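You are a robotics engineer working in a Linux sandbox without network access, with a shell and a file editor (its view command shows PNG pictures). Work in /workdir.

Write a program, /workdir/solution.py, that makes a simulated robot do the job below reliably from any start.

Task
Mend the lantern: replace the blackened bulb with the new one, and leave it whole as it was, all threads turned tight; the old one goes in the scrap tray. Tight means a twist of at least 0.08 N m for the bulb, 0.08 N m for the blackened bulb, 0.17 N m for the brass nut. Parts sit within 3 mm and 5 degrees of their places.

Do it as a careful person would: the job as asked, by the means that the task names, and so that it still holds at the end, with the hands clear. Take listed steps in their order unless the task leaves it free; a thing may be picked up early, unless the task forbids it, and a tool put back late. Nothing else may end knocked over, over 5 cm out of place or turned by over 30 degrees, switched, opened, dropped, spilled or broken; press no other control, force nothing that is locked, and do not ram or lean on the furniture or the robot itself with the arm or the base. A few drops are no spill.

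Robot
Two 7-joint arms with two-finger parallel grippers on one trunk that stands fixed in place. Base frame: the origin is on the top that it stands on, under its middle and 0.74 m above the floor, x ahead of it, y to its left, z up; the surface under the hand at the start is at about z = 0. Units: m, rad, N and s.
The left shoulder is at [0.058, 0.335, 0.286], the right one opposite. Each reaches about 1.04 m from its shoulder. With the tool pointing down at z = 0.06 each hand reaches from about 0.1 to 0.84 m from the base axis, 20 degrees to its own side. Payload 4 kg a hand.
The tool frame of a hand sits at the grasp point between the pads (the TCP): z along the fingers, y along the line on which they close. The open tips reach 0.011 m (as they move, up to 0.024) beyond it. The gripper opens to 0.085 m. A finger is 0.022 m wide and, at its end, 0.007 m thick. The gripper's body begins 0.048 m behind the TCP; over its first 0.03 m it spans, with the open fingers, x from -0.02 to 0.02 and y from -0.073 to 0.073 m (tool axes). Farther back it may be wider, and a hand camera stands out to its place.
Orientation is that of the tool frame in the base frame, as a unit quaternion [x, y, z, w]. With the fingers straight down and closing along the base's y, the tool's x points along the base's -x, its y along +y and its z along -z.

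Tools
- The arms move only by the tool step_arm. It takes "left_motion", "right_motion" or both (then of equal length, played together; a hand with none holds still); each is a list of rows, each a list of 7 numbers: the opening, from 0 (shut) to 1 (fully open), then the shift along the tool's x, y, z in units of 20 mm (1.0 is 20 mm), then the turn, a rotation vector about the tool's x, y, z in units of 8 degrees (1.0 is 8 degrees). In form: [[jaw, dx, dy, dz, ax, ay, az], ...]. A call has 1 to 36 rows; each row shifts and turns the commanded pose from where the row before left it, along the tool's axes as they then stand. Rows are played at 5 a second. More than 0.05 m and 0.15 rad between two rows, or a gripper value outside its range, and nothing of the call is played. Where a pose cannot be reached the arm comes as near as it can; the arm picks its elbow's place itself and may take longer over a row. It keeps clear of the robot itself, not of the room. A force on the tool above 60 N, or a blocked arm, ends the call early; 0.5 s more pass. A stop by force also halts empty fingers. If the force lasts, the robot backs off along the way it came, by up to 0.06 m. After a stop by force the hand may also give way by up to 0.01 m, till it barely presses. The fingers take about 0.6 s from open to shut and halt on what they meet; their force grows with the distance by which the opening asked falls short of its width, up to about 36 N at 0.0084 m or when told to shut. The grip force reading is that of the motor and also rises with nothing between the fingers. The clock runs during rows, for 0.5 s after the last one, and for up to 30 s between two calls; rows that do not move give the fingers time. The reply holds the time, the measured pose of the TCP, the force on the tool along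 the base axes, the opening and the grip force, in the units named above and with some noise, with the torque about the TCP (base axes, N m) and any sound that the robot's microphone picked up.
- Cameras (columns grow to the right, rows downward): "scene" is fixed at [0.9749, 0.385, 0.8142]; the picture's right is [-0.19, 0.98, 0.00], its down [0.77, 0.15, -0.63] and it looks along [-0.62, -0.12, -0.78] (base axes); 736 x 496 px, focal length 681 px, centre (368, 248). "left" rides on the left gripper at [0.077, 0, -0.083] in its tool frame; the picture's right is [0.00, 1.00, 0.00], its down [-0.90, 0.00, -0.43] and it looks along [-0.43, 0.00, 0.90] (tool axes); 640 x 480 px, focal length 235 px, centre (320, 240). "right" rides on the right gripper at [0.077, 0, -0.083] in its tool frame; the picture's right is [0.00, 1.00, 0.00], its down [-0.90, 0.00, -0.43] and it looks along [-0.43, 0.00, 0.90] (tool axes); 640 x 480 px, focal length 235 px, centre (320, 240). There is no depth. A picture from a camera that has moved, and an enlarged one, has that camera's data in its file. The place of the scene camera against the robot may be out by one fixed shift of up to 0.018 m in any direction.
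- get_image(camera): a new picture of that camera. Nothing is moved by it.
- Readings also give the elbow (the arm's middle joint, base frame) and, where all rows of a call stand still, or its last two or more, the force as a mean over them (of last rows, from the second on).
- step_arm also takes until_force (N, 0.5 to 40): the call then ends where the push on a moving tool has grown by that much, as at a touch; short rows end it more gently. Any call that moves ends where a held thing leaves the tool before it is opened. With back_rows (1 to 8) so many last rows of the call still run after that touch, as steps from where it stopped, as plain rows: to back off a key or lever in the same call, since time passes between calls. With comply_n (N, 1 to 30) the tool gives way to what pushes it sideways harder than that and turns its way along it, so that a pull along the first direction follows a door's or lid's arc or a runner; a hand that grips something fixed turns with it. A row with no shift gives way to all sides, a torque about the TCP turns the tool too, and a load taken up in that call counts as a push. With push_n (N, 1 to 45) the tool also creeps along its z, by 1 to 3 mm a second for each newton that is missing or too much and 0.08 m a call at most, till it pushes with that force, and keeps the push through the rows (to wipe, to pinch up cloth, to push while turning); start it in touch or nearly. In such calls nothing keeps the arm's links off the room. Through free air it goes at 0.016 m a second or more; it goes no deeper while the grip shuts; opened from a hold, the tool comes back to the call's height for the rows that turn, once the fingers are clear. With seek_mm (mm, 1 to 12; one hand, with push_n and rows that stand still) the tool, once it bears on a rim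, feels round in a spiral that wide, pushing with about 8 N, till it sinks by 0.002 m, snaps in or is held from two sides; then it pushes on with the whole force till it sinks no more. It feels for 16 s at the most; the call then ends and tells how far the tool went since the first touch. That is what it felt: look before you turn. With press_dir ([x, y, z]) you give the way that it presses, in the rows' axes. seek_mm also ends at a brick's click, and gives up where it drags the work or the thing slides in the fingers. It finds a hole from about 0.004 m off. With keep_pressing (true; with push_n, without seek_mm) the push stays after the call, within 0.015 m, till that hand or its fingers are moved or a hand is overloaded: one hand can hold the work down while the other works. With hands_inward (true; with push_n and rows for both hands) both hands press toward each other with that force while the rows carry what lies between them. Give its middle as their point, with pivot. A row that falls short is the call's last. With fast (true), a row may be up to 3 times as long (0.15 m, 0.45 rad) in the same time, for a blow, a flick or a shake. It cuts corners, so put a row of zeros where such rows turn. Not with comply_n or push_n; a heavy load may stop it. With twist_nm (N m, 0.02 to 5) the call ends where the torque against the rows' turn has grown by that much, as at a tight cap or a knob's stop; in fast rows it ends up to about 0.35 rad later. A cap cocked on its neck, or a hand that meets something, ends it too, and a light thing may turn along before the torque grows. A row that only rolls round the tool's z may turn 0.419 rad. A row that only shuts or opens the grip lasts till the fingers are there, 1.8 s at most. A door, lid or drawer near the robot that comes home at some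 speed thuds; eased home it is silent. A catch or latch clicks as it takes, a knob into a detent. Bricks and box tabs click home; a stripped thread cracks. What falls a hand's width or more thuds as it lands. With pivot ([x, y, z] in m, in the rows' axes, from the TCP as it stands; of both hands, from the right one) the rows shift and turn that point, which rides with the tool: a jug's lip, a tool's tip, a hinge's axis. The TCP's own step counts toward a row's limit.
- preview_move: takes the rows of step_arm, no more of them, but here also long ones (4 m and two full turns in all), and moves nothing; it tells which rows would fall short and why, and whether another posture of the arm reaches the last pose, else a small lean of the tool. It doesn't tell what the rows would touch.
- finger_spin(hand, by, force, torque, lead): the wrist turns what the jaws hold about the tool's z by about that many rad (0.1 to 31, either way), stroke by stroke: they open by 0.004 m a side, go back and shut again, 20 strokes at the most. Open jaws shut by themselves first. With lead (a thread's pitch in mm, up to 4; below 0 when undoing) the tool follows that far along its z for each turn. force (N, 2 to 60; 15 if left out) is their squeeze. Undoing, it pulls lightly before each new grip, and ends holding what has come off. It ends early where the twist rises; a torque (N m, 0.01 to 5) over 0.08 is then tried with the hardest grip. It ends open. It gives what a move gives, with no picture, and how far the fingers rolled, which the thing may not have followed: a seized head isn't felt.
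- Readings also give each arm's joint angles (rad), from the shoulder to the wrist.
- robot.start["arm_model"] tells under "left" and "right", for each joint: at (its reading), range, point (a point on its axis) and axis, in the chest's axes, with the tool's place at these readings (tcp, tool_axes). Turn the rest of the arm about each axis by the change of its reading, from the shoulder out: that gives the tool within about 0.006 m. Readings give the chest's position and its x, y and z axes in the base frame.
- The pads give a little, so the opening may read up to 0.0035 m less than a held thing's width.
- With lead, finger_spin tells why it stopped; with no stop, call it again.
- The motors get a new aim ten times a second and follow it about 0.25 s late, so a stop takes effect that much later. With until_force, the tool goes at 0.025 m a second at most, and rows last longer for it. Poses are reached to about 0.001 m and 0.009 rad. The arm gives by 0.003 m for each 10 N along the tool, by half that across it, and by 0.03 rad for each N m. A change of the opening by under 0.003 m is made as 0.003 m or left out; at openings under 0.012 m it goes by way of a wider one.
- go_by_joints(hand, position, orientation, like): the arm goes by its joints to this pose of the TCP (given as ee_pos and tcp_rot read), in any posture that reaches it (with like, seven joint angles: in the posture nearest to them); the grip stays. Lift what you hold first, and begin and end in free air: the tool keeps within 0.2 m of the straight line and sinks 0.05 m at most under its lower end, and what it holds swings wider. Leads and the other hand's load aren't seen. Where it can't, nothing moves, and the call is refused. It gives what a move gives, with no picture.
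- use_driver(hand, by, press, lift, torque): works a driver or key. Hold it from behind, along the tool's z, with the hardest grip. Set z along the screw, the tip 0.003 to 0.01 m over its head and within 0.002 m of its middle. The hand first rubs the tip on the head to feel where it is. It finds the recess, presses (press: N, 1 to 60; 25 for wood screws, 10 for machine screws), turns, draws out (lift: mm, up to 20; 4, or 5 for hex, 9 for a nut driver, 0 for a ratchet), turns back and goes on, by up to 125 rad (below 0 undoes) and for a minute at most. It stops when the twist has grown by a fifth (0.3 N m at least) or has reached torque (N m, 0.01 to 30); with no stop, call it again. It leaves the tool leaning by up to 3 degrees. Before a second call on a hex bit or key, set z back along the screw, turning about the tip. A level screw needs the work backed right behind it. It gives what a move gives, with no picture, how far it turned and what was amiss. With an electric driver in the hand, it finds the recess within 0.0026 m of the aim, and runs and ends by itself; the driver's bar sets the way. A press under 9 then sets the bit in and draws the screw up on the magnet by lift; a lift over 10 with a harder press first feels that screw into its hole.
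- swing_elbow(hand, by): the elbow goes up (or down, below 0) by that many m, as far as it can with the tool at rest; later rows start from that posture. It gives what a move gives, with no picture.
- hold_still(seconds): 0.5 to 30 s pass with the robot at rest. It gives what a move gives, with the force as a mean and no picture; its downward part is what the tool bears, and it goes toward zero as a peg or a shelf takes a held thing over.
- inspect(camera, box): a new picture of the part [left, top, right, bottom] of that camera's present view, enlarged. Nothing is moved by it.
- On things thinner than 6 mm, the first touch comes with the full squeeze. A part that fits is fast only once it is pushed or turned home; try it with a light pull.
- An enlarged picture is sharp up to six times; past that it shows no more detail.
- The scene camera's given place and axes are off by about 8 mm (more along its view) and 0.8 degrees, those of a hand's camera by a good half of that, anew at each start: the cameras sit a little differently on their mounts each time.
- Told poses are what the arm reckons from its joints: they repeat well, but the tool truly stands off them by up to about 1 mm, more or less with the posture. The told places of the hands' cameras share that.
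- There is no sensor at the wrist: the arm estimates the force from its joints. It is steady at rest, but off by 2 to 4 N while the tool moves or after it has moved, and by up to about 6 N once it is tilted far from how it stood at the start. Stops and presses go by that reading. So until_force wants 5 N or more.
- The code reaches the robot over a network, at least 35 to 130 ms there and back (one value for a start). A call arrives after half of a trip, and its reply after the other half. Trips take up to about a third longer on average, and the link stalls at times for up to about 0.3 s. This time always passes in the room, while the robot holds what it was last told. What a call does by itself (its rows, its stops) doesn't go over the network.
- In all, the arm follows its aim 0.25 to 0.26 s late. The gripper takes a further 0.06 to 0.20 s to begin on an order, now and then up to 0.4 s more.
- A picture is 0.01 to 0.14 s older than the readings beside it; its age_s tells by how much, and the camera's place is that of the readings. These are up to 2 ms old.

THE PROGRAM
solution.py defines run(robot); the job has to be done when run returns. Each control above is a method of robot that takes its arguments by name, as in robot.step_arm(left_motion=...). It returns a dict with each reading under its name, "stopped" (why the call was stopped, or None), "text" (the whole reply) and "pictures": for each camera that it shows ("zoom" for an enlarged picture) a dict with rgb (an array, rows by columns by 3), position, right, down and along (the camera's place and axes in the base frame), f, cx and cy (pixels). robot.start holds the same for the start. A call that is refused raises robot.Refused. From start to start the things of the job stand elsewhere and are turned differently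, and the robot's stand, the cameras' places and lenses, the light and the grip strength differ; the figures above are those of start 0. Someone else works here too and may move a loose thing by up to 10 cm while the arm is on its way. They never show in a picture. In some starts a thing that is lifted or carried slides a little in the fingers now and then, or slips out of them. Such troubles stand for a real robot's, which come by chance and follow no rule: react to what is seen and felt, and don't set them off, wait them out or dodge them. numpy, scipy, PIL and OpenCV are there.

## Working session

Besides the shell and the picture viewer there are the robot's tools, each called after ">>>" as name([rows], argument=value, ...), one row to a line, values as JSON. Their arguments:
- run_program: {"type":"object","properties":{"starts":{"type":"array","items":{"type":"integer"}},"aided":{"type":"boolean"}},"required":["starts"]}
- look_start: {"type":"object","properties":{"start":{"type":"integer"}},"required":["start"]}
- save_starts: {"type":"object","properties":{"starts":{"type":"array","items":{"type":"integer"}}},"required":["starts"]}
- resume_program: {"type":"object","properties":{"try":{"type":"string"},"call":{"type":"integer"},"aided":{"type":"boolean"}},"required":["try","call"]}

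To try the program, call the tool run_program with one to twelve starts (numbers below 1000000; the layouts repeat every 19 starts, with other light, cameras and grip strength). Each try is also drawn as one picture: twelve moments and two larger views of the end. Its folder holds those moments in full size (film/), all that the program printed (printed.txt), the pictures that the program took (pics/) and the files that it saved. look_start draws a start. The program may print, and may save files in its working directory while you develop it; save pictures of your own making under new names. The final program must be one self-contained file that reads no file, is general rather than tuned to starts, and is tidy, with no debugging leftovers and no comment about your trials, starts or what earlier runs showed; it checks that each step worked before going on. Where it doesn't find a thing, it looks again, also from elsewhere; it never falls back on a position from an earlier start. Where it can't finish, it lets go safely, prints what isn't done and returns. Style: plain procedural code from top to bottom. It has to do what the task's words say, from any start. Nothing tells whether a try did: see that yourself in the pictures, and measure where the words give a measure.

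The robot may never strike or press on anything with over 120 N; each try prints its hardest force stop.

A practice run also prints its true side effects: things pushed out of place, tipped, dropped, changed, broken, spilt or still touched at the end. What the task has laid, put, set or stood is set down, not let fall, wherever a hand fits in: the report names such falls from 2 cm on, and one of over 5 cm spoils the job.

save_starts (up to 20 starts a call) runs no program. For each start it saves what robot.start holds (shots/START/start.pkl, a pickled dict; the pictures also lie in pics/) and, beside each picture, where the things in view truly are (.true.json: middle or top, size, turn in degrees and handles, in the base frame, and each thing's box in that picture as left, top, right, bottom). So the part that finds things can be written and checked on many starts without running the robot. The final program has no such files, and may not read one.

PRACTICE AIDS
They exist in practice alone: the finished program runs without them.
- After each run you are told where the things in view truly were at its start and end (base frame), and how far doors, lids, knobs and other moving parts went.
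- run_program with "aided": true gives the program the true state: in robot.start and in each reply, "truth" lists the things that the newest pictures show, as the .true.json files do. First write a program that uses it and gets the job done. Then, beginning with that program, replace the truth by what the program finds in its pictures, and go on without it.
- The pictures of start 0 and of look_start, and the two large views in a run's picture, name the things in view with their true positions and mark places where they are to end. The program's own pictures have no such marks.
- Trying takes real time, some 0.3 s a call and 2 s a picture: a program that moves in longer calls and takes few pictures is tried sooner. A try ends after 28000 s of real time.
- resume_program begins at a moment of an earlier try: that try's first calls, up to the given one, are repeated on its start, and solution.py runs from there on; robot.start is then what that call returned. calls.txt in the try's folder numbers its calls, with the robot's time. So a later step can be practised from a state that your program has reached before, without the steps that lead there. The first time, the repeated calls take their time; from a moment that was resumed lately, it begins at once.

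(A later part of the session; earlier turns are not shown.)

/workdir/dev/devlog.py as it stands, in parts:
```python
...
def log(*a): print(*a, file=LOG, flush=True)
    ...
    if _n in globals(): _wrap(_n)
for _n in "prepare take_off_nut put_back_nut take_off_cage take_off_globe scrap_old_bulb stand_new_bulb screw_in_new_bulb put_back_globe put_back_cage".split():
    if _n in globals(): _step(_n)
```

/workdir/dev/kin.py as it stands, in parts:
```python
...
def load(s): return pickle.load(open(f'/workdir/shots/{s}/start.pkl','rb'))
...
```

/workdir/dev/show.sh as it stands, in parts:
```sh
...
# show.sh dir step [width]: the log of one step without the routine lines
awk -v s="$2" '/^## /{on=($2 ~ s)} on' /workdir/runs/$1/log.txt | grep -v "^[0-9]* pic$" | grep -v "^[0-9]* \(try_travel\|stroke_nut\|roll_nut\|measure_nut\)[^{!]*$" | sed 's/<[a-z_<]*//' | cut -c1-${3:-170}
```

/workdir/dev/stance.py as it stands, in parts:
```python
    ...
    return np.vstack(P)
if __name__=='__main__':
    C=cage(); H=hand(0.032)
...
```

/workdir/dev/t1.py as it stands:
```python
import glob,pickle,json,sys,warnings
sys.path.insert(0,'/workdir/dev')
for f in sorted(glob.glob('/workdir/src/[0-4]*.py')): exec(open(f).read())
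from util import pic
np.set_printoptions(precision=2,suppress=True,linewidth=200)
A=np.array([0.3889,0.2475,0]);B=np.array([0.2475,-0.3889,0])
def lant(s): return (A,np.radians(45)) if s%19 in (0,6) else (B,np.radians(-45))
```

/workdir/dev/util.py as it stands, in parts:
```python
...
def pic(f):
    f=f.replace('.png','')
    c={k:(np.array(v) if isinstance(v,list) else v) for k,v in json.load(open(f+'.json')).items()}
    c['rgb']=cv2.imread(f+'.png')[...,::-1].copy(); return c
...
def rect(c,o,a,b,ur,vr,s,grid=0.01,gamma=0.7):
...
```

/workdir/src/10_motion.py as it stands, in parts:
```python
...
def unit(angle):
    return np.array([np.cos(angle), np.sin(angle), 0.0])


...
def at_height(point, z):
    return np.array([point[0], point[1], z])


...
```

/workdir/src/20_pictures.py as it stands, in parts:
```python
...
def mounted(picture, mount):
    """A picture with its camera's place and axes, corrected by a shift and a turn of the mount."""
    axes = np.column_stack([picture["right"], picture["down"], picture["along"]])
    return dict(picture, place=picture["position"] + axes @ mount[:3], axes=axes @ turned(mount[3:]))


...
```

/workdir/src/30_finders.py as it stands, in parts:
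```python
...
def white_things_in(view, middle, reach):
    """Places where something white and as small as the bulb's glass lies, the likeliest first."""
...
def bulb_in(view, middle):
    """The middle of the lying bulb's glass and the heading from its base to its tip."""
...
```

```bash
cd /workdir && sed -n '296,380p' runs/021_start18/log.txt | sed 's/<[a-z_<]*//; s/ q\[[^]]*\]//' | grep -v "pic$" | cut -c1-210; echo ...; sed -n '505,537p' runs/021_start18/log.txt | sed 's/<[a-z_<]*//; s/ q\[[^]]*\]//' | grep -v "pic$"| cut -c1-210
```

```text
## put_back_globe at call 288 t778
289 set_opening r t779 246.9 -388.4 181.6 y128 l1 F[0 2 0] M-0.08 w80.8/0 e-3
291 try_travel r t780 246.7 -388.3 196.2 y128 l1 F[0 3 0] M-0.06 w80.8/0 e-4
292 try_travel r t783 88.2 24.0 159.2 y128 l0 F[ 0 -1 -1] M-0.04 w80.8/0 e-15
  = find_globe [ 0.1353 -0.0364  0.076 ]
295 try_travel r t784 136.4 -36.6 141.0 y128 l0 F[0 2 0] M-0.04 w80.8/0 e-13 {globe [  92 -100   47] y-46 t0}
296 try_travel r t785 134.6 -36.7 121.8 y128 l0 F[0 2 2] M-0.05 w80.8/0 e-13
297 close_in r t786 135.3 -36.1 122.1 y128 l0 F[-1  1  0] M0.11 w80.8/0 e-13
298 close_in r t788 135.2 -36.2 92.4 y128 l0 F[2 3 5] M0.00 w80.8/1 e-14 !row 2 (right hand): force {globe [  92 -100   47] y-45 t0 hand[23.4 73.3 45.6]}
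299 close_in r t789 135.2 -36.0 122.8 y128 l0 F[0 2 0] M-0.11 w80.8/0 e-13
  RAISE put_back_globe Slipped('the right hand came down on something') ['wrapped', 'put_back_globe', 'close_in']
300 _run_code r t790 135.2 -36.0 122.5 y128 l0 F[0 2 0] M-0.11 w80.8/0 e-13
## put_back_globe at call 300 t790
301 set_opening r t791 135.2 -36.0 122.5 y128 l0 F[0 2 0] M-0.12 w80.8/0 e-13
303 try_travel r t792 134.9 -36.7 141.3 y128 l0 F[ 0  0 -1] M-0.06 w80.8/0 e-12
304 try_travel r t793 87.4 24.4 159.4 y128 l0 F[ 3  0 -1] M0.11 w80.8/0 e-14
307 try_travel r t794 88.0 23.9 240.5 y128 l0 F[0 0 0] M-0.10 w80.8/0 e-11
310 try_travel r t796 44.1 -41.2 159.4 y128 l0 F[2 0 2] M-0.07 w80.8/0 e-10
  = find_globe [ 0.0921 -0.1002  0.076 ]
313 try_travel r t797 92.5 -100.5 141.5 y128 l0 F[-1  2  0] M-0.11 w80.8/0 e-7
314 try_travel r t798 92.0 -99.7 122.3 y128 l0 F[1 2 3] M0.08 w80.8/0 e-10
315 close_in r t798 92.2 -99.5 122.2 y128 l0 F[1 3 2] M0.03 w80.8/0 e-10
316 close_in r t801 91.8 -101.0 72.4 y128 l0 F[0 2 0] M0.02 w80.8/0 e-9
317 set_opening r t803 91.7 -101.1 72.0 y128 l0 F[-1  2  0] M-0.07 w57.5/24 e-9 {globe [  91 -101   47] y-45 t0 hand[-0.6  0.5 25. ]}
318 put_back_globe r t804 91.9 -101.2 92.3 y128 l0 F[ 1  2 -1] M-0.06 w57.5/25 e-9 {globe [  91 -101   67] y-45 t0 hand[-0.8  0.6 25.3]}
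319 no reach try_travel [ 0.2477 -0.3893  0.128 ] y-232 top 0.256 n13 [ 1.1  0.3 -0.4  2.5  0.3  0.4 -2.7] right hand would fall short: row 4, 5 (row 4: joint 4 at its end (1 is at the shoulder); short by 0.025
320 no reach try_travel [ 0.2477 -0.3893  0.128 ] y-232 top 0.256 n26 [ 1.1  0.3 -0.4  2.5  0.3  0.4 -2.7] right hand would fall short: row 5, 6, 7, 8, 9, 10, 11, 12, 13, 14, 15, 16, 17, 18, 19, 20, 21, 22, 23,
321 no reach try_travel [ 0.2477 -0.3893  0.128 ] y-142 top 0.256 n13 [ 1.1  0.3 -0.4  2.5  0.3  0.4 -2.7] right hand would fall short: row 4 (row 4: joint 4 at its end (1 is at the shoulder); short by 0.027 m 
322 no reach try_travel [ 0.2477 -0.3893  0.128 ] y-142 top 0.256 n20 [ 1.1  0.3 -0.4  2.5  0.3  0.4 -2.7] right hand would fall short: row 4, 5, 6, 7, 8, 9, 10, 11, 12, 13, 14, 15, 16, 17, 18, 19, 20 (row 4: j
323 no reach try_travel [ 0.2477 -0.3893  0.128 ] y38 top 0.256 n13 [ 1.1  0.3 -0.4  2.5  0.3  0.4 -2.7] right hand would fall short: row 4 (row 4: joint 4, 7 at its end (1 is at the shoulder); short by 0.027 m
324 no reach try_travel [ 0.2477 -0.3893  0.128 ] y38 top 0.256 n20 [ 1.1  0.3 -0.4  2.5  0.3  0.4 -2.7] right hand would fall short: row 6, 7, 8, 18 (row 6: joint 4 at its end (1 is at the shoulder); short by 
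325 no reach try_travel [ 0.2477 -0.3893  0.128 ] y-52 top 0.256 n15 [ 1.1  0.3 -0.4  2.5  0.3  0.4 -2.7] right hand would fall short: row 4, 5, 6 (row 4: joint 4 at its end (1 is at the shoulder); short by 0.0
326 no reach try_travel [ 0.2477 -0.3893  0.128 ] y-52 top 0.256 n15 [ 1.1  0.3 -0.4  2.5  0.3  0.4 -2.7] right hand would fall short: row 4, 5, 6, 7, 8, 9, 10, 11, 12, 13, 14, 15 (row 4: joint 4, 7 at its end 
328 straighten r t807 91.5 -101.2 359.8 y128 l0 F[ 1  2 -2] M-0.05 w57.5/24 e9 {globe [  91 -101  335] y-45 t0 hand[-0.6  0.3 24.8]}
329 straighten r t814 460.7 -456.2 360.1 y163 l0 F[0 5 1] M-0.11 w56.8/23 e-1 {globe [ 460 -456  335] y-7 t0 hand[-0.8  0.  25.1]}
331 try_travel r t816 247.0 -389.8 256.0 y128 l0 F[3 3 0] M-0.01 w56.8/22 e-1 {globe [ 247 -389  231] y-41 t1 hand[-0.5 -0.4 25. ]}
332 try_travel r t817 247.5 -388.6 242.9 y128 l0 F[2 0 0] M0.04 w56.8/23 e-0 {globe [ 247 -388  218] y-41 t0 hand[-0.9  0.  24.9]}
333 lower_into r t821 247.2 -389.3 145.4 y128 l0 F[2 2 1] M0.11 w56.8/23 e-1 {globe [ 247 -389  120] y-41 t0 hand[-0.5 -0.  25.4]}
334 land r t822 247.5 -389.4 145.5 y128 l0 F[2 2 1] M0.11 w56.8/22 e-1
335 feel_down r t825 248.4 -389.6 128.4 y128 l0 F[1 2 2] M0.05 w56.8/23 e-1 !row 11 (right hand): force {globe [ 248 -389  103] y-41 t0 hand[-0.8 -0.1 25.4]}
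336 set_opening r t826 248.4 -389.6 128.4 y128 l0 F[2 2 2] M0.05 w80.5/0 e-1
337 leave r t827 248.1 -389.6 178.7 y128 l0 F[ 1  0 -1] M-0.10 w80.5/0 e-1
## put_back_cage at call 337 t827
338 set_opening r t828 248.0 -389.6 178.4 y128 l0 F[1 0 0] M-0.07 w50.5/0 e-1
340 try_travel r t829 247.8 -389.5 205.1 y128 l0 F[0 0 2] M-0.07 w50.5/0 e-1
341 try_travel r t832 552.2 -719.9 183.2 y45 l0 F[1 4 1] M0.07 w50.5/0 e15
342 try_travel r t833 552.5 -719.5 175.3 y45 l0 F[1 0 2] M0.01 w50.5/0 e15
  = find_cage ([ 0.5517 -0.7198  0.0015], 0.78329)
345 try_travel r t835 551.8 -720.4 183.9 y45 l0 F[2 1 0] M0.12 w50.5/0 e15
346 try_travel r t835 552.0 -718.9 182.1 y45 l0 F[ 1 -2  2] M-0.02 w50.5/0 e15
347 try_travel r t836 551.8 -720.4 168.3 y45 l0 F[0 0 2] M0.00 w50.5/0 e15
348 close_in r t837 551.6 -720.3 168.1 y45 l0 F[0 0 2] M0.01 w50.5/0 e15
349 close_in r t839 551.6 -719.3 136.1 y45 l0 F[0 1 3] M0.01 w50.5/0 e15
350 set_opening r t840 551.6 -719.3 136.3 y45 l0 F[0 2 4] M0.11 w22.0/37 e15 {cage [ 551 -719   64] y-45 t0 hand[ 0.3  0.5 72.3]}
351 put_back_cage r t841 551.7 -719.8 156.9 y45 l0 F[ 2  3 -4] M0.02 w22.0/38 e15 {cage [ 552 -720   85] y-45 t0 hand[-0.2 -0.4 71.9]}
352 pic {cage [ 551 -720   85] y-45 t0 hand[ 0.5  0.3 71.9]}
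  = cage_in_hand ([ 0.0006 -0.0003  0.134 ], -0.00787)
354 try_travel r t842 551.3 -719.1 170.7 y45 l0 F[ 3  2 -1] M0.05 w22.0/37 e15 {cage [ 551 -719   98] y-45 t0 hand[ 0.   0.2 72.7]}
355 try_travel r t846 248.3 -387.7 321.5 y45 l0 F[ 3 -2 -1] M-0.05 w22.0/37 e-6 {cage [ 248 -388  250] y-47 t0 hand[ 0.4  0.1 71.5]}
356 try_travel r t847 248.2 -387.6 316.8 y45 l0 F[3 1 3] M0.04 w22.0/37 e-6 {cage [ 248 -388  245] y-48 t0 hand[ 0.6 -0.1 71.8]}
357 lower_into r t852 247.9 -389.1 214.1 y45 l0 F[0 1 1] M0.07 w22.0/37 e-3 {cage [ 247 -390  143] y-47 t0 hand[ 1.4  0.1 71.1]}
358 land r t852 248.8 -388.6 214.9 y45 l0 F[0 0 1] M0.00 w22.0/37 e-3 {cage [ 248 -389  143] y-47 t0 hand[ 1.   0.3 71.9]}
359 land r t853 247.9 -389.2 214.5 y45 l0 F[1 1 1] M0.07 w22.0/37 e-3 {cage [ 247 -390  143] y-47 t0 hand[ 1.3  0.1 71.5]}
360 land r t854 247.3 -388.2 214.2 y45 l0 F[1 1 0] M0.10 w22.0/37 e-3 {cage [ 247 -389  143] y-47 t0 hand[ 0.9 -0.3 71.2]}
361 land r t855 248.1 -389.2 214.9 y45 l0 F[0 0 0] M0.09 w22.0/37 e-3 {cage [ 247 -390  143] y-47 t0 hand[ 1.5  0.3 71.9]}
362 feel_down r t857 247.8 -389.3 202.6 y45 l0 F[1 2 4] M0.20 w22.0/38 e-3 !row 9 (right hand): force {cage [ 247 -389  131] y-47 t0 hand[ 0.5  0.8 71.6]}
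363 land r t858 247.8 -389.0 217.3 y45 l0 F[ 1 -1 -1] M-0.01 w22.0/38 e-4 {cage [ 247 -389  146] y-47 t0 hand[ 0.7  0.6 71.3]}
364 land r t859 247.1 -389.4 218.1 y45 l0 F[ 1  0 -1] M0.02 w22.0/37 e-3 {cage [ 246 -390  146] y-47 t1 hand[ 0.7  0.1 72.1]}
365 feel_down r t862 247.1 -389.4 202.6 y45 l0 F[1 0 0] M-0.02 w22.0/37 e-3 !row 10 (right hand): force {cage [ 246 -390  131] y-48 t1 hand[ 0.7  0.1 71.6]}
366 land r t863 246.9 -389.4 217.8 y45 l0 F[-1  1 -3] M-0.12 w22.0/37 e-3 {cage [ 246 -390  146] y-47 t1 hand[ 0.5 -0.  71.8]}
367 land r t864 249.1 -388.2 218.1 y45 l0 F[ 2  1 -2] M-0.07 w22.0/37 e-3 {cage [ 249 -389  146] y-48 t0 hand[ 0.8 -0.4 72.1]}
368 land r t864 249.0 -387.3 217.5 y45 l0 F[ 1  2 -1] M0.02 w22.0/37 e-3 {cage [ 249 -388  146] y-47 t0 hand[ 0.6 -0.4 71.5]}
369 land r t865 248.8 -387.3 217.3 y45 l0 F[ 1  1 -1] M0.01 w22.0/37 e-3 {cage [ 248 -388  146] y-48 t0 hand[ 1.2  0.1 71.3]}
370 feel_down r t868 248.7 -387.4 202.8 y45 l0 F[0 2 0] M0.08 w22.0/37 e-3 !row 10 (right hand): force {cage [ 248 -388  131] y-48 t0 hand[ 1.1  0.1 71.8]}
371 land r t869 248.5 -387.2 217.8 y45 l0 F[-1  2 -2] M-0.11 w22.0/37 e-3 {cage [ 248 -388  146] y-48 t0 hand[ 1.1 -0.2 71.8]}
372 land r t870 248.6 -389.4 217.4 y45 l0 F[-2  2 -1] M-0.20 w22.0/37 e-3 {cage [ 248 -390  146] y-48 t1 hand[ 0.4 -0.  71.4]}
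373 land r t870 248.4 -390.8 217.9 y45 l0 F[-1  2  0] M-0.07 w22.0/37 e-3 {cage [ 248 -391  146] y-48 t0 hand[ 0.6  0.2 71.9]}
374 land r t871 248.2 -389.7 217.4 y45 l0 F[1 0 1] M-0.08 w22.0/37 e-3 {cage [ 248 -390  146] y-48 t0 hand[ 0.5 -0.  71.4]}
375 feel_down r t874 248.8 -390.1 202.6 y45 l0 F[0 1 3] M0.02 w22.0/38 e-3 !row 10 (right hand): force {cage [ 248 -390  131] y-48 t0 hand[ 0.6  0.7 71.6]}
376 land r t875 247.9 -390.0 217.6 y45 l0 F[ 3  1 -2] M0.00 w22.0/37 e-3 {cage [ 248 -390  146] y-48 t0 hand[ 0.1 -0.  71.6]}
...
501 set_aside r t1029 251.5 -384.5 219.1 y45 l0 F[ 0  3 -1] M0.00 w21.5/37 e-2 {cage [ 250 -385  149] y-49 t1 hand[ 1.1  0.7 70.1]}
502 set_aside r t1031 251.1 -384.8 306.9 y45 l0 F[2 1 2] M-0.06 w21.5/36 e-3 {cage [ 250 -385  237] y-49 t1 hand[ 0.6  0.7 69.9]}
504 try_travel r t1032 251.2 -384.9 322.5 y45 l0 F[0 3 0] M-0.03 w21.5/38 e-3 {cage [ 250 -385  252] y-49 t1 hand[ 0.6  0.8 70.5]}
505 try_travel r t1035 507.9 -749.5 171.7 y45 l0 F[0 1 2] M-0.20 w21.5/37 e12 {cage [ 507 -750  101] y-49 t1 hand[ 1.2  0.1 70.7]}
506 feel_down r t1040 508.0 -749.1 134.2 y45 l0 F[1 2 4] M0.09 w21.5/38 e12 !row 21 (right hand): force {cage [ 508 -749   64] y-49 t0 hand[ 0.2  0.2 70.2]}
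507 set_opening r t1041 508.1 -749.2 134.1 y45 l0 F[1 2 4] M0.10 w50.5/0 e12
508 leave r t1042 507.8 -749.1 183.9 y45 l0 F[1 3 0] M0.09 w50.5/0 e12
  RAISE put_back_cage Misfit('a part does not go into its seat') ['wrapped', 'put_back_cage', 'lower_into']
509 _run_code r t1044 508.1 -749.1 184.3 y45 l0 F[0 2 0] M0.05 w50.5/0 e12
## put_back_cage at call 509 t1044
510 set_opening r t1045 508.1 -749.1 184.4 y45 l0 F[0 3 0] M0.06 w50.5/0 e12
512 try_travel r t1045 508.1 -749.1 183.4 y45 l0 F[0 3 0] M0.03 w50.5/0 e12
513 try_travel r t1046 508.0 -749.8 174.9 y45 l0 F[2 0 5] M0.03 w50.5/0 e12
  = find_cage ([ 0.5082 -0.7496  0.0015], 0.71663)
516 try_travel r t1047 508.0 -749.2 184.2 y45 l0 F[2 1 1] M-0.11 w50.5/0 e12
517 try_travel r t1048 508.6 -750.0 182.9 y41 l0 F[-1  0  0] M0.02 w50.5/0 e13
518 try_travel r t1049 508.5 -749.7 167.3 y41 l0 F[0 1 3] M0.12 w50.5/0 e13
519 close_in r t1050 507.7 -748.4 166.7 y41 l0 F[1 1 0] M-0.02 w50.5/0 e13
520 close_in r t1051 507.8 -749.9 136.9 y41 l0 F[1 1 3] M0.10 w50.5/0 e13
521 set_opening r t1053 508.3 -750.8 136.6 y41 l0 F[-1  2  2] M0.04 w22.0/35 e13 {cage [ 509 -750   64] y-49 t0 hand[-1.2 -0.2 72.6]}
522 put_back_cage r t1054 508.0 -750.5 157.9 y41 l0 F[ 2  1 -2] M-0.10 w22.0/35 e13 {cage [ 509 -750   85] y-49 t0 hand[-1.2 -0.5 72.9]}
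523 pic {cage [ 508 -750   85] y-49 t0 hand[-0.4  0.2 72.9]}
  = cage_in_hand ([-0.0007 -0.0004  0.135 ], 0.00145)
525 try_travel r t1055 508.0 -750.0 171.6 y41 l0 F[-1  1  0] M-0.11 w22.0/34 e13 {cage [ 508 -749   99] y-49 t0 hand[-0.8  0.4 72.6]}
526 try_travel r t1059 246.2 -389.5 320.1 y45 l0 F[3 1 1] M-0.05 w22.0/34 e-5 {cage [ 247 -389  248] y-45 t0 hand[-0.8 -0.2 72.1]}
527 try_travel r t1060 246.4 -389.8 317.8 y45 l0 F[2 3 2] M0.06 w22.0/34 e-5 {cage [ 247 -389  245] y-45 t0 hand[-0.9  0.2 72.8]}
528 lower_into r t1065 246.4 -389.9 215.7 y44 l0 F[1 1 2] M0.01 w22.0/35 e-3 {cage [ 246 -390  143] y-45 t0 hand[-0.2 -0.  72.7]}
529 land r t1066 247.2 -389.4 215.5 y44 l0 F[2 0 1] M0.03 w22.0/35 e-3 {cage [ 247 -389  143] y-45 t0 hand[-0.6  0.4 72.5]}
530 feel_down r t1069 247.1 -389.8 192.4 y44 l0 F[3 3 1] M0.12 w22.0/35 e-2 !row 14 (right hand): force {cage [ 247 -389  120] y-45 t0 hand[-0.9  0.6 72.4]}
531 set_opening r t1070 247.1 -389.8 192.4 y44 l0 F[3 3 1] M0.10 w50.8/0 e-2 {cage [ 248 -389  120] y-45 t0 hand[-1.7 -0.1 72.4]}
532 leave r t1071 246.8 -389.8 242.4 y45 l0 F[ 1 -1  0] M-0.03 w50.8/0 e-3
## put_back_nut at call 532 t1071
```

```bash
cd /workdir && for d in runs/015_start* runs/021_start*; do echo -n "$(basename $d): "; awk '/^## /{if(n)printf "%s:%d ", s, n; s=$2; n=0} /feel_down<land/{n++} END{if(n)printf "%s:%d ", s, n; print ""}' $d/log.txt | sed 's/put_back_//g; s/stand_new_//g'; done; sed -n '245,300p' runs/021_start15/log.txt | sed 's/<[a-z_<]*//; s/ q\[[^]]*\]//' | grep -v "pic$" | grep -v " land " | cut -c1-210
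```

```text
015_start0: bulb:1 globe:1 cage:1 start_nut:1 start_nut:1 
015_start12: bulb:1 globe:1 cage:1 start_nut:1 start_nut:1 
015_start14: 
015_start17: bulb:1 globe:1 cage:1 start_nut:1 start_nut:1 
015_start2: 
015_start5: bulb:5 globe:1 
015_start6: bulb:1 
015_start9: bulb:1 globe:1 cage:1 start_nut:1 start_nut:1 
021_start1: bulb:1 
021_start10: bulb:1 globe:1 cage:1 nut:1 nut:1 
021_start13: bulb:1 globe:1 cage:1 nut:1 nut:1 
021_start14: bulb:1 globe:1 cage:2 nut:1 nut:1 
021_start15: bulb:28 globe:1 cage:1 nut:1 nut:3 
021_start18: bulb:1 globe:1 cage:31 cage:1 nut:1 nut:1 
021_start3: 
021_start4: bulb:1 globe:1 cage:1 nut:1 nut:1 
021_start5: bulb:1 globe:1 cage:1 nut:1 nut:1 
021_start6: bulb:1 globe:1 cage:1 nut:1 nut:1 
021_start7: bulb:1 globe:1 cage:1 nut:1 nut:1 
021_start8: bulb:1 globe:1 cage:1 nut:1 nut:1 
## stand_new_bulb at call 236 t597
237 set_opening r t597 408.7 -540.7 199.4 y-116 l0 F[ 1  0 -1] M-0.05 w46.1/0 e4
239 try_travel r t600 171.5 -645.0 202.1 y-116 l0 F[ 0 -1 -1] M-0.02 w46.1/0 e4
242 try_travel r t602 173.5 -649.3 129.2 y-116 l0 F[ 0  0 -2] M-0.01 w46.1/0 e7
  = find_bulb ([ 0.2044 -0.5867  0.0165], -1.66777)
245 try_travel r t607 203.3 -591.5 95.2 y85 l30 F[-1  0 -1] M-0.03 w46.1/0 e39
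246 try_travel r t608 203.4 -591.4 68.9 y84 l30 F[-1 -1  0] M-0.08 w46.1/0 e39
248 close_in r t609 204.7 -591.1 69.4 y84 l30 F[-2 -1 -1] M-0.14 w46.1/0 e39
249 close_in r t611 203.7 -590.7 29.4 y85 l30 F[-2  0  0] M0.02 w46.1/0 e40
250 set_opening r t612 203.8 -590.6 29.1 y85 l30 F[-1  0  0] M0.07 w32.4/19 e40 {bulb [ 205 -575   16] y-179 t91 hand[-6.9  0.2 19.2]}
  = pick_new_bulb ([-0.0423 -0.      0.0397], [ 0.8627  0.     -0.5058])
251 stand_new_bulb r t614 203.4 -590.3 49.4 y84 l30 F[ 0  0 -1] M-0.08 w31.1/20 e40 {bulb [ 206 -570   21] y126 t84 hand[-3.4 -0.7 34.8]}
252 mind_posture r t617 203.4 -590.6 49.6 y84 l30 F[ 0 -1 -1] M0.01 w31.1/19 e3 !right hand out of reach, approached as far as the arm can: row 1
254 try_travel r t618 203.4 -591.0 128.4 y84 l30 F[ 0  0 -1] M0.00 w31.1/20 e4 {bulb [ 206 -571   99] y126 t84 hand[-2.6 -0.7 35.5]}
255 try_travel r t622 247.8 -374.8 183.6 y85 l60 F[ 1 -3 -5] M-0.25 w31.1/19 e-7 {bulb [ 246 -404  163] y90 t6 hand[-3.  -0.9 35.6]}
256 try_travel r t623 248.6 -376.4 172.2 y85 l60 F[ 2 -1 -3] M-0.28 w31.1/19 e-6 {bulb [ 247 -405  152] y90 t6 hand[-3.  -1.1 34.9]}
257 lower_into r t624 248.9 -376.3 152.4 y84 l60 F[ 0 -1 -4] M0.05 w31.1/19 e-3 {bulb [ 246 -405  132] y90 t6 hand[-3.   0.1 35.2]}
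262 feel_down r t629 248.5 -376.2 143.3 y84 l60 F[ 0  0 -3] M-0.04 w31.1/19 e10 !row 8 (right hand): force {bulb [ 246 -405  123] y90 t6 hand[-2.9 -0.4 35.2]}
267 feel_down r t636 248.0 -378.2 143.2 y84 l60 F[ 0 -1 -2] M0.01 w31.1/20 e13 !row 12 (right hand): force {bulb [ 246 -407  123] y90 t6 hand[-3.1 -0.8 35.1]}
272 feel_down r t642 248.5 -374.0 143.2 y85 l60 F[-1 -2 -4] M0.18 w31.1/19 e13 !row 12 (right hand): force {bulb [ 247 -403  123] y90 t5 hand[-2.8 -1.  35.2]}
275 feel_down r t648 250.1 -376.9 143.2 y84 l60 F[ 1 -1 -3] M-0.09 w31.1/19 e13 !row 12 (right hand): force {bulb [ 248 -406  123] y90 t5 hand[-3.1 -0.9 35.3]}
280 feel_down r t654 246.0 -377.0 143.2 y84 l60 F[ 1 -1 -3] M-0.16 w31.1/19 e13 !row 12 (right hand): force {bulb [ 244 -406  123] y90 t5 hand[-3.  -0.8 35.3]}
285 feel_down r t661 250.1 -375.3 143.4 y85 l59 F[ 0 -1 -3] M0.04 w31.1/19 e14 !row 12 (right hand): force {bulb [ 248 -404  123] y90 t4 hand[-2.9 -0.6 35.1]}
290 feel_down r t668 246.7 -375.5 143.7 y85 l59 F[ 0  0 -3] M-0.02 w31.1/19 e14 !row 12 (right hand): force {bulb [ 245 -404  123] y90 t3 hand[-3.2 -1.  35.1]}
293 feel_down r t673 248.1 -380.5 143.4 y85 l60 F[ 1  0 -4] M-0.13 w31.1/19 e14 !row 12 (right hand): force {bulb [ 246 -409  123] y90 t4 hand[-3.2 -0.5 35. ]}
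```

```bash
cd /workdir && sed -n '300,392p' runs/021_start15/log.txt | sed 's/<[a-z_<]*//; s/ q\[[^]]*\]//' | grep -v "pic$" | grep -v " land " | cut -c1-190 | tail -22; echo; awk 'NR>=424' runs/021_start4/log.txt | sed 's/<[a-z_<]*//; s/ q\[[^]]*\]//' | grep -v "pic$" | grep -v " land \|try_travel\|stroke_nut\|roll_nut\|tighten\|set_opening" | cut -c1-170 | head -60
```

```text
303 feel_down r t686 249.3 -379.2 143.3 y85 l60 F[ 1 -1 -4] M0.12 w31.1/19 e15 !row 12 (right hand): force {bulb [ 247 -407  123] y90 t3 hand[-3.6 -0.3 34.3]}
308 feel_down r t693 246.9 -379.4 143.4 y85 l60 F[ 0 -2 -3] M0.09 w31.1/19 e15 !row 12 (right hand): force {bulb [ 245 -407  123] y90 t3 hand[-3.8 -0.6 34.2]}
312 feel_down r t699 250.6 -373.5 143.3 y85 l60 F[ 0 -1 -3] M-0.03 w31.1/19 e15 !row 12 (right hand): force {bulb [ 248 -401  123] y90 t3 hand[-3.6  0.  34.1]}
315 feel_down r t704 246.8 -373.4 143.2 y84 l60 F[ 1 -1 -2] M-0.09 w31.1/19 e15 !row 12 (right hand): force {bulb [ 244 -401  123] y89 t3 hand[-3.4 -0.1 34.1]}
319 feel_down r t710 247.7 -382.3 143.4 y84 l60 F[-1 -1 -2] M0.11 w31.1/19 e15 !row 12 (right hand): force {bulb [ 246 -410  123] y90 t2 hand[-3.5 -0.7 34.3]}
324 feel_down r t716 249.1 -370.8 143.2 y84 l60 F[ 0 -1 -2] M0.09 w31.1/19 e15 !row 12 (right hand): force {bulb [ 247 -399  122] y89 t2 hand[-4.  -0.7 35.1]}
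329 feel_down r t723 249.4 -381.5 143.4 y85 l60 F[ 1  0 -3] M-0.09 w31.1/19 e16 !row 12 (right hand): force {bulb [ 247 -409  123] y90 t2 hand[-3.7 -0.2 34.1]}
332 feel_down r t728 246.0 -381.7 143.5 y85 l60 F[ 1 -1 -3] M-0.16 w31.1/18 e16 !row 12 (right hand): force {bulb [ 244 -409  123] y90 t2 hand[-3.8 -0.6 34. ]}
337 feel_down r t735 250.7 -370.8 143.0 y85 l60 F[ 0 -1 -2] M-0.05 w31.1/19 e16 !row 12 (right hand): force {bulb [ 249 -399  122] y90 t2 hand[-4.1 -0.9 34.9]}
341 feel_down r t741 246.9 -371.7 143.3 y85 l60 F[ 0  0 -3] M0.03 w31.1/19 e16 !row 12 (right hand): force {bulb [ 245 -400  123] y89 t2 hand[-3.3 -0.7 34.7]}
346 feel_down r t748 251.5 -376.2 143.8 y84 l60 F[ 1 -1 -4] M-0.07 w30.8/18 e17 !row 12 (right hand): force {bulb [ 249 -405  123] y86 t1 hand[-3.3 -0.5 35.5]}
349 feel_down r t753 244.5 -376.5 143.6 y85 l60 F[ 1 -1 -3] M-0.12 w30.8/17 e17 !row 12 (right hand): force {bulb [ 242 -405  123] y86 t0 hand[-3.3 -0.3 35.1]}
354 feel_down r t759 250.8 -378.8 143.7 y85 l60 F[ 0 -1 -3] M0.01 w30.8/18 e17 !row 12 (right hand): force {bulb [ 248 -407  123] y86 t0 hand[-3.5  0.2 34.9]}
357 feel_down r t764 244.7 -378.3 143.6 y84 l60 F[ 0 -1 -3] M0.05 w30.8/18 e17 !row 12 (right hand): force {bulb [ 242 -406  123] y86 t0 hand[-3.7 -0.1 34.4]}
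362 feel_down r t771 251.6 -373.8 143.9 y85 l60 F[ 1  0 -3] M-0.04 w30.8/18 e17 !row 12 (right hand): force {bulb [ 249 -402  123] y86 t0 hand[-3.7 -0.1 35. ]}
367 feel_down r t778 245.1 -374.4 143.6 y84 l60 F[ 1 -1 -3] M-0.03 w30.8/18 e17 !row 12 (right hand): force {bulb [ 242 -403  123] y86 t0 hand[-3.2  0.2 35.2]}
372 feel_down r t784 249.2 -384.2 143.9 y85 l60 F[ 2 -1 -3] M-0.15 w29.2/19 e18 !row 12 (right hand): force {bulb [ 247 -413  122] y87 t3 hand[-4.5 -0.2 36. ]}
377 feel_down r t791 245.3 -382.6 144.3 y85 l60 F[ 0 -2 -2] M0.01 w29.2/18 e18 !row 12 (right hand): force {bulb [ 243 -412  122] y87 t4 hand[-4.3 -0.3 36.7]}
382 feel_down r t798 250.7 -369.9 132.2 y84 l60 F[-2  0 -3] M0.01 w28.8/18 e19 !row 18 (right hand): force {bulb [ 248 -396  110] y86 t13 hand[-6.2  0.1 33.8]}
383 set_opening r t800 251.8 -369.5 132.4 y85 l60 F[ 1  0 -4] M-0.02 w45.5/0 e19 {bulb [ 247 -389  108] y90 t0 hand[-11.    3.2  29.5]}
384 stand_new_bulb r t801 251.4 -369.4 202.0 y84 l59 F[ 1  0 -4] M-0.21 w45.5/0 e16
## screw_in_new_bulb at call 384 t801

## put_back_nut at call 411 t1002
  = see_nut ([ 0.2381 -0.3155  0.0719], [ 0.2381 -0.3155  0.072 ], 0.01235)
  = see_nut ([ 0.2381 -0.3153  0.0714], [ 0.2381 -0.3154  0.0719], 0.01232)
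425 close_in l t1021 234.7 -311.2 105.8 y118 l15 F[ 0 -2  0] M-0.28 w31.4/0 e-1
426 close_in l t1022 236.1 -310.4 84.6 y118 l15 F[ 0 -1  4] M-0.15 w31.4/0 e-1
428 carry_nut l t1025 235.9 -310.5 108.8 y118 l15 F[0 0 0] M-0.32 w24.8/23 e-1 {nut0 [ 239 -316   89] y144 t0 hand[ 0.9 -0.1 20.8]}
429 carry_nut l t1027 200.7 -337.4 108.6 y93 l15 F[0 0 1] M-0.29 w24.8/23 e7 {nut0 [ 201 -344   88] y119 t0 hand[ 1.   0.1 21.6]}
  = see_nut ([ 0.2002 -0.3431  0.0956], [ 0.2002 -0.343   0.0952], 0.01240)
431 lower_into l t1028 200.2 -335.8 108.2 y93 l15 F[0 0 0] M-0.20 w24.8/23 e8 {nut0 [ 200 -342   88] y119 t0 hand[ 0.8  0.6 21.1]}
436 feel_down l t1033 200.7 -335.8 93.5 y93 l15 F[0 0 2] M-0.31 w24.4/22 e7 !row 10 (left hand): force {nut0 [ 201 -342   73] y121 t0 hand[ 0.8  0.  21.4]}
444 measure_nut l t1068 200.3 -337.1 93.9 y93 l15 F[0 0 1] M-0.20 w31.8/0 e8
  = see_nut ([ 0.2004 -0.3417  0.0803], [ 0.2004 -0.3421  0.0812], 0.01226)
  = measure_nut 0.00525
452 measure_nut l t1101 199.9 -336.8 93.3 y93 l15 F[ 0 -1  0] M-0.19 w31.8/0 e8
  = see_nut ([ 0.2003 -0.3414  0.0793], [ 0.2003 -0.3418  0.0803], 0.01226)
  = measure_nut 0.00433
470 measure_nut l t1154 200.8 -336.8 92.5 y93 l15 F[-1  0  0] M-0.23 w31.8/0 e8
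  = see_nut ([ 0.2002 -0.3416  0.0755], [ 0.2003 -0.3431  0.0793], 0.01194)
  = measure_nut 0.00048
604 measure_nut l t1338 199.5 -336.4 89.6 y93 l15 F[ 0 -1  0] M-0.17 w31.4/0 e12
  = see_nut ([ 0.2006 -0.3416  0.0749], [ 0.2006 -0.3419  0.0755], 0.01229)
  = measure_nut -0.00015
606 do_up_nut l t1338 200.1 -337.0 129.1 y93 l15 F[ 0 -1  1] M-0.18 w31.4/0 e12
```

```bash
cd /workdir && cat dev/util.py dev/mont.py; ls runs/021_start1/pics | tail -22; grep -n "find_bulb" runs/*/log.txt | cut -c1-120
```

```text
import json,numpy as np,cv2
def pic(f):
    f=f.replace('.png','')
    c={k:(np.array(v) if isinstance(v,list) else v) for k,v in json.load(open(f+'.json')).items()}
    c['rgb']=cv2.imread(f+'.png')[...,::-1].copy(); return c
def proj(c,P):
    d=np.asarray(P,float)-c['position']; z=d@c['along']
    return np.stack([c['cx']+c['f']*(d@c['right'])/z,c['cy']+c['f']*(d@c['down'])/z],-1)
def rect(c,o,a,b,ur,vr,s,grid=0.01,gamma=0.7):
    U,V=np.meshgrid(np.arange(ur[0],ur[1],1/s),np.arange(vr[1],vr[0],-1/s))
    m=proj(c,np.asarray(o)+U[...,None]*np.asarray(a)+V[...,None]*np.asarray(b)).astype('f4')-0.5
    im=cv2.remap(c['rgb'],m[...,0],m[...,1],cv2.INTER_CUBIC)
    im=(255*(im/255.)**gamma).astype('u1'); g=im.copy()
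    if grid:
        for u in np.arange(np.ceil(ur[0]/grid)*grid,ur[1],grid):
            x=int((u-ur[0])*s); cv2.line(g,(x,0),(x,im.shape[0]),(255,0,0) if abs(u)<1e-6 else (0,160,255),1)
        for v in np.arange(np.ceil(vr[0]/grid)*grid,vr[1],grid):
            y=int((vr[1]-v)*s); cv2.line(g,(0,y),(im.shape[1],y),(255,0,0) if abs(v)<1e-6 else (0,160,255),1)
        im=cv2.addWeighted(im,.65,g,.35,0)
        for u in np.arange(np.ceil(ur[0]/grid)*grid,ur[1],grid): cv2.putText(im,'%d'%round(u*1000),(int((u-ur[0])*s),12),0,0.35,(255,255,0))
        for v in np.arange(np.ceil(vr[0]/grid)*grid,vr[1],grid): cv2.putText(im,'%d'%round(v*1000),(0,int((vr[1]-v)*s)),0,0.35,(255,255,0))
    return im
def save(f,im): cv2.imwrite(f,im[...,::-1])
import sys
from PIL import Image, ImageDraw
out,cols,w=sys.argv[1],int(sys.argv[2]),int(sys.argv[3]); fs=sys.argv[4:]
ims=[]
for f in fs:
    im=Image.open(f).convert('RGB'); im=im.resize((w,int(im.height*w/im.width)),Image.LANCZOS); ImageDraw.Draw(im).text((3,3),'/'.join(f.split('/')[-3:]).replace('/pics/',' ')[-40:],fill=(255,255,0)); ims.append(im)
h=max(i.height for i in ims)
M=Image.new('RGB',(cols*w,h*((len(ims)+cols-1)//cols)))
for i,im in enumerate(ims): M.paste(im,(i%cols*w,i//cols*h))
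M.save(out)
206_zoom.json
206_zoom.png
215_zoom.json
215_zoom.png
273_right.json
273_right.png
284_right.json
284_right.png
288_right.json
288_right.png
291_zoom.json
291_zoom.png
295_zoom.json
295_zoom.png
319_right.json
319_right.png
322_right.json
322_right.png
325_right.json
325_right.png
328_right.json
328_right.png
runs/014_start6/log.txt:259:  = find_bulb ([0.6225 0.2118 0.0165], -0.19285)
runs/014_start9/log.txt:291:  = find_bulb ([ 0.2182 -0.5703  0.0165], 0.85780)
runs/015_start0/log.txt:227:  = find_bulb ([0.488  0.3975 0.0165], 1.74053)
runs/015_start12/log.txt:248:  = find_bulb ([ 0.254  -0.6023  0.0165], -0.07147)
runs/015_start17/log.txt:254:  = find_bulb ([ 0.2583 -0.5773  0.0165], -1.89798)
runs/015_start5/log.txt:251:  = find_bulb ([ 0.3952 -0.4901  0.0165], -0.07062)
runs/015_start6/log.txt:240:  = find_bulb ([0.6221 0.212  0.0165], -0.17233)
runs/015_start9/log.txt:270:  = find_bulb ([ 0.2189 -0.5699  0.0165], 0.86656)
runs/021_start1/log.txt:254:  = find_bulb ([ 0.354  -0.7118  0.0165], 0.53396)
runs/021_start1/log.txt:288:  RAISE find_bulb Trouble('the new bulb is not to be seen')
runs/021_start1/log.txt:290:  RAISE stand_new_bulb Trouble('the new bulb is not to be seen') ['wrapped', 'pick_new_bulb'
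runs/021_start10/log.txt:268:  = find_bulb ([ 0.221  -0.5998  0.0165], 0.31750)
runs/021_start13/log.txt:259:  = find_bulb ([ 0.2957 -0.5824  0.0165], 1.12126)
runs/021_start13/log.txt:282:  = find_bulb ([ 0.658  -0.5437  0.0165], 0.42711)
runs/021_start13/log.txt:305:  = find_bulb ([ 0.658  -0.5428  0.0165], 0.43477)
runs/021_start13/log.txt:328:  = find_bulb ([ 0.658  -0.5438  0.0165], 0.40835)
runs/021_start13/log.txt:342:  = find_bulb ([ 0.6129 -0.5719  0.0165], 0.51038)
runs/021_start14/log.txt:258:  = find_bulb ([ 0.3884 -0.5209  0.0165], 0.23887)
runs/021_start15/log.txt:251:  = find_bulb ([ 0.2044 -0.5867  0.0165], -1.66777)
runs/021_start18/log.txt:266:  = find_bulb ([ 0.3541 -0.7256  0.0165], -1.79558)
runs/021_start4/log.txt:248:  = find_bulb ([ 0.4246 -0.6811  0.0165], -1.64845)
runs/021_start5/log.txt:258:  = find_bulb ([ 0.3955 -0.4899  0.0165], -0.07198)
runs/021_start6/log.txt:236:  = find_bulb ([0.6219 0.2104 0.0165], -0.16662)
runs/021_start6/log.txt:261:  = find_bulb ([0.4009 0.0344 0.0165], 0.03940)
runs/021_start6/log.txt:276:  = find_bulb ([0.2952 0.0184 0.0165], -0.23427)
runs/021_start7/log.txt:272:  = find_bulb ([ 0.2422 -0.5982  0.0165], -0.21767)
runs/021_start8/log.txt:268:  = find_bulb ([ 0.2672 -0.5815  0.0165], 2.63651)
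runs/021_start8/log.txt:293:  = find_bulb ([ 0.6845 -0.5883  0.0165], 1.14934)
```

```bash
cd /workdir && cat > dev/bulbs.py <<'EOF'
import re,glob,json,os,sys
exec(open('/workdir/dev/t1.py').read())
def cases():
    out=[]
    for lg in sorted(glob.glob('/workdir/runs/*/log.txt')):
        d=os.path.dirname(lg)
        rs=[(np.array([float(x) for x in m.group(1).split()]),float(m.group(2))) for m in re.finditer(r'= find_bulb \(\[([^\]]*)\], ([-0-9.]*)\)',open(lg).read())]
        if not rs: continue
        for j in sorted(glob.glob(d+'/pics/*_zoom.json')):
            c=json.load(open(j)); p=np.array(c['position'])
            for g,h in rs:
                if abs(p[2]-0.213)<0.01 and np.hypot(*(p-g)[:2])<0.09 and c['along'][2]<-0.85:
                    out.append((j[:-5],g,h)); break
    return out
if __name__=='__main__':
    from util import rect
    ims=[]
    for f,g,h in cases():
        v=mounted(pic(f),np.zeros(6)); r=bulb_in(v,g)
        if r is None: print(f,None); continue
        c,hh=r
        im=rect(pic(f),c,unit(hh),unit(hh+np.pi/2),(-0.07,0.07),(-0.025,0.025),2600,grid=0,gamma=1)
        im=np.ascontiguousarray(im); cv2.putText(im,f.split('/')[-3]+' '+f.split('/')[-1][:3],(2,12),0,0.4,(255,0,0)); ims.append(im)
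    while len(ims)%4: ims.append(ims[0]*0)
    cv2.imwrite('/tmp/b.png',np.vstack([np.hstack(ims[i:i+4]) for i in range(0,len(ims),4)])[...,::-1])
EOF
python3 dev/bulbs.py
```

```text
/workdir/runs/021_start13/pics/377_zoom None
```

View /tmp/b.png

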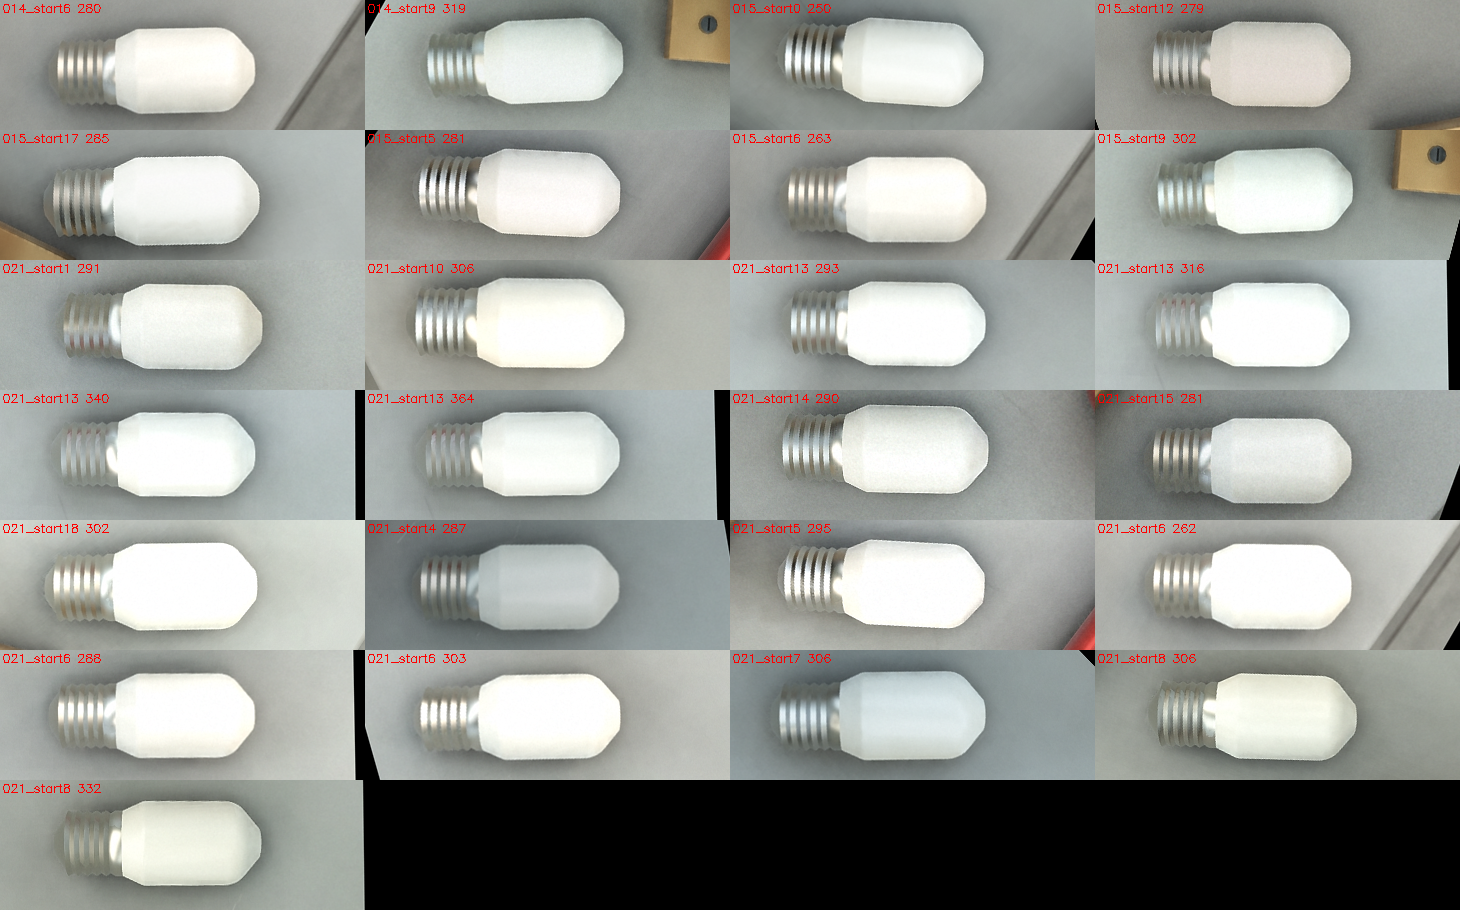

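```bash
cd /workdir && sed -n '244,275p' runs/021_start1/log.txt | sed 's/<[a-z_<]*//; s/ q\[[^]]*\]//' | cut -c1-210; python3 - <<'EOF'
exec(open('/workdir/dev/t1.py').read())
import pickle
st=pickle.load(open('runs/021_start1/state_243_stand_new_bulb.pkl','rb'))
print(st['mount'], st['spots'])
for m in (np.zeros(6), st['mount']['right']):
    v=mounted(pic('runs/021_start1/pics/291_zoom'),m)
    print(bulb_in(v,np.array([0.354,-0.7118,0.0165])))
    v2=mounted(pic('runs/021_start1/pics/288_right'),m)
    g=white_things_in(v2,at_height(st['spots']['bulb'],0.0165),0.14); print(g, bulb_in(v,g[0]))
EOF
```

```text
239 scrap_old_bulb r t626 432.0 -542.6 110.8 y-104 l53 F[-2  0 -1] M-0.23 w46.0/0 e-41
240 mind_posture r t628 431.8 -542.5 110.3 y-104 l54 F[-1  0 -1] M-0.17 w46.0/0 e-9 !right hand out of reach, approached as far as the arm can: row 1
242 try_travel r t630 419.1 -593.6 200.3 y-104 l0 F[-1  0  0] M-0.12 w46.0/0 e2
243 pic
## stand_new_bulb at call 243 t630
244 set_opening r t631 419.1 -593.4 199.8 y-104 l0 F[-2  0  0] M-0.12 w46.0/0 e2
246 try_travel r t634 341.7 -786.8 200.1 y-104 l0 F[-1  0  0] M-0.11 w46.0/0 e4
247 pic
249 try_travel r t635 331.7 -790.3 129.8 y-104 l0 F[-1 -1  1] M0.03 w46.0/0 e4
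250 pic
  = find_bulb ([ 0.354  -0.7118  0.0165], 0.53396)
252 try_travel r t643 359.0 -707.2 96.3 y28 l36 F[0 0 1] M0.04 w46.0/0 e76
253 try_travel r t644 359.1 -704.4 72.1 y27 l36 F[ 0 -1  0] M0.02 w46.0/0 e77
254 pic
255 close_in r t645 359.9 -706.2 72.1 y28 l36 F[-1 -1  0] M-0.02 w46.0/0 e77
256 close_in r t647 359.1 -705.8 31.3 y27 l36 F[ 0 -1  2] M-0.02 w46.0/0 e76
257 set_opening r t648 359.2 -705.7 31.5 y27 l36 F[-1 -1  1] M-0.03 w32.8/33 e76
  = pick_new_bulb ([ 0.0406 -0.      0.0466], [-0.8204  0.     -0.5718])
258 stand_new_bulb r t650 359.6 -705.5 51.9 y27 l36 F[0 0 0] M-0.22 w32.8/33 e76 {bulb [ 363 -708   37] y-67 t91 hand[-10.1  -1.2  11.7]}
259 mind_posture r t654 359.3 -705.5 51.8 y27 l36 F[-1 -1  0] M-0.06 w32.8/33 e14 !right hand out of reach, approached as far as the arm can: row 1
261 try_travel r t654 358.7 -705.2 73.1 y27 l36 F[ 1 -2  0] M-0.31 w32.8/32 e14 {bulb [ 362 -708   58] y-67 t91 hand[-10.1  -1.4  12. ]}
262 try_travel r t658 235.5 -398.4 186.8 y47 l55 F[-1 -1  0] M-0.17 w32.8/33 e-19 {bulb [ 246 -387  187] y-113 t179 hand[-9.   0.  12.6]}
263 try_travel r t659 236.2 -400.1 174.6 y48 l55 F[-1 -1  2] M-0.09 w32.8/33 e-20 {bulb [ 247 -389  175] y-113 t178 hand[-9.3 -0.5 12.4]}
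264 lower_into r t660 236.2 -399.5 156.6 y47 l55 F[0 0 1] M0.07 w32.8/33 e-21 {bulb [ 247 -389  157] y-113 t178 hand[-8.9 -0.8 12.1]}
265 land r t661 236.2 -399.6 156.7 y47 l55 F[0 0 1] M0.06 w32.8/33 e-21
266 land r t662 235.2 -400.0 157.5 y47 l55 F[1 0 0] M-0.02 w32.8/33 e-21 {bulb [ 246 -389  158] y-113 t179 hand[-9.2 -0.5 12.4]}
267 land r t662 235.9 -398.7 157.3 y47 l55 F[0 0 0] M-0.04 w32.8/34 e-21 {bulb [ 247 -388  158] y-113 t179 hand[-9.4 -0.9 12.2]}
268 land r t663 235.9 -400.1 157.0 y47 l55 F[1 0 0] M-0.07 w32.8/34 e-21 {bulb [ 247 -389  158] y-113 t178 hand[-9.7 -0.6 12.3]}
269 feel_down r t668 235.2 -399.9 117.5 y47 l55 F[-1  0  1] M-0.08 w32.8/33 e-23 {bulb [ 246 -389  118] y-113 t178 hand[-9.1 -0.6 12.3]}
  RAISE stand_new_bulb Slipped('the right hand felt nothing under it') ['stand_new_bulb', 'lower_into', 'land', 'feel_down']
270 _run_code r t669 235.2 -400.0 117.6 y47 l55 F[-1 -1  1] M-0.08 w32.8/33 e-23
## stand_new_bulb at call 270 t669
{'left': array([0.  , 0.  , 0.  , 0.  , 0.01, 0.  ]), 'right': array([ 0.  ,  0.  , -0.  ,  0.01, -0.  , -0.  ])} {'bulb': array([ 0.36, -0.71,  0.  ]), 'cage': array([ 0.56, -0.71,  0.  ]), 'globe': array([ 0.13, -0.04,  0.  ])}
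(array([ 0.35, -0.71,  0.02]), np.float64(-2.615580901055295))
[array([ 0.35, -0.71,  0.02])] (array([ 0.35, -0.71,  0.02]), np.float64(0.526195008362226))
(array([ 0.35, -0.71,  0.02]), np.float64(-2.6140651723647914))
[array([ 0.35, -0.72,  0.02])] (array([ 0.35, -0.71,  0.02]), np.float64(0.5339587006592896))
```

```bash
cd /workdir && cat > /tmp/t2.py <<'EOF'
exec(open('/workdir/dev/bulbs.py').read().split("if __name__")[0])
from util import rect
v=mounted(pic('runs/021_start1/pics/291_zoom'),np.zeros(6))
v2=mounted(pic('runs/021_start1/pics/288_right'),np.zeros(6))
g=white_things_in(v2,np.array([0.36,-0.71,0.0165]),0.14)[0]
np.set_printoptions(precision=4)
print(g,bulb_in(v,g),bulb_in(v,np.array([0.354,-0.7118,0.0165])))
ims=[]
for f,g,h in cases():
    if any(k in f for k in('014_start6','021_start4','021_start18','start8/pics/332')):
        c,hh=bulb_in(mounted(pic(f),np.zeros(6)),g)
        ims.append(rect(pic(f),c,unit(hh),unit(hh+np.pi/2),(-0.06,0.035),(-0.022,0.022),8000,grid=0.005,gamma=1.5))
cv2.imwrite('/tmp/b.png',np.vstack([np.hstack(ims[:2]),np.hstack(ims[2:4])])[...,::-1])
EOF
python3 /tmp/t2.py
```

```text
[ 0.354  -0.714   0.0165] (array([ 0.3529, -0.7117,  0.0165]), np.float64(0.5240502970605561)) (array([ 0.3528, -0.7117,  0.0165]), np.float64(-2.615580901055295))
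```

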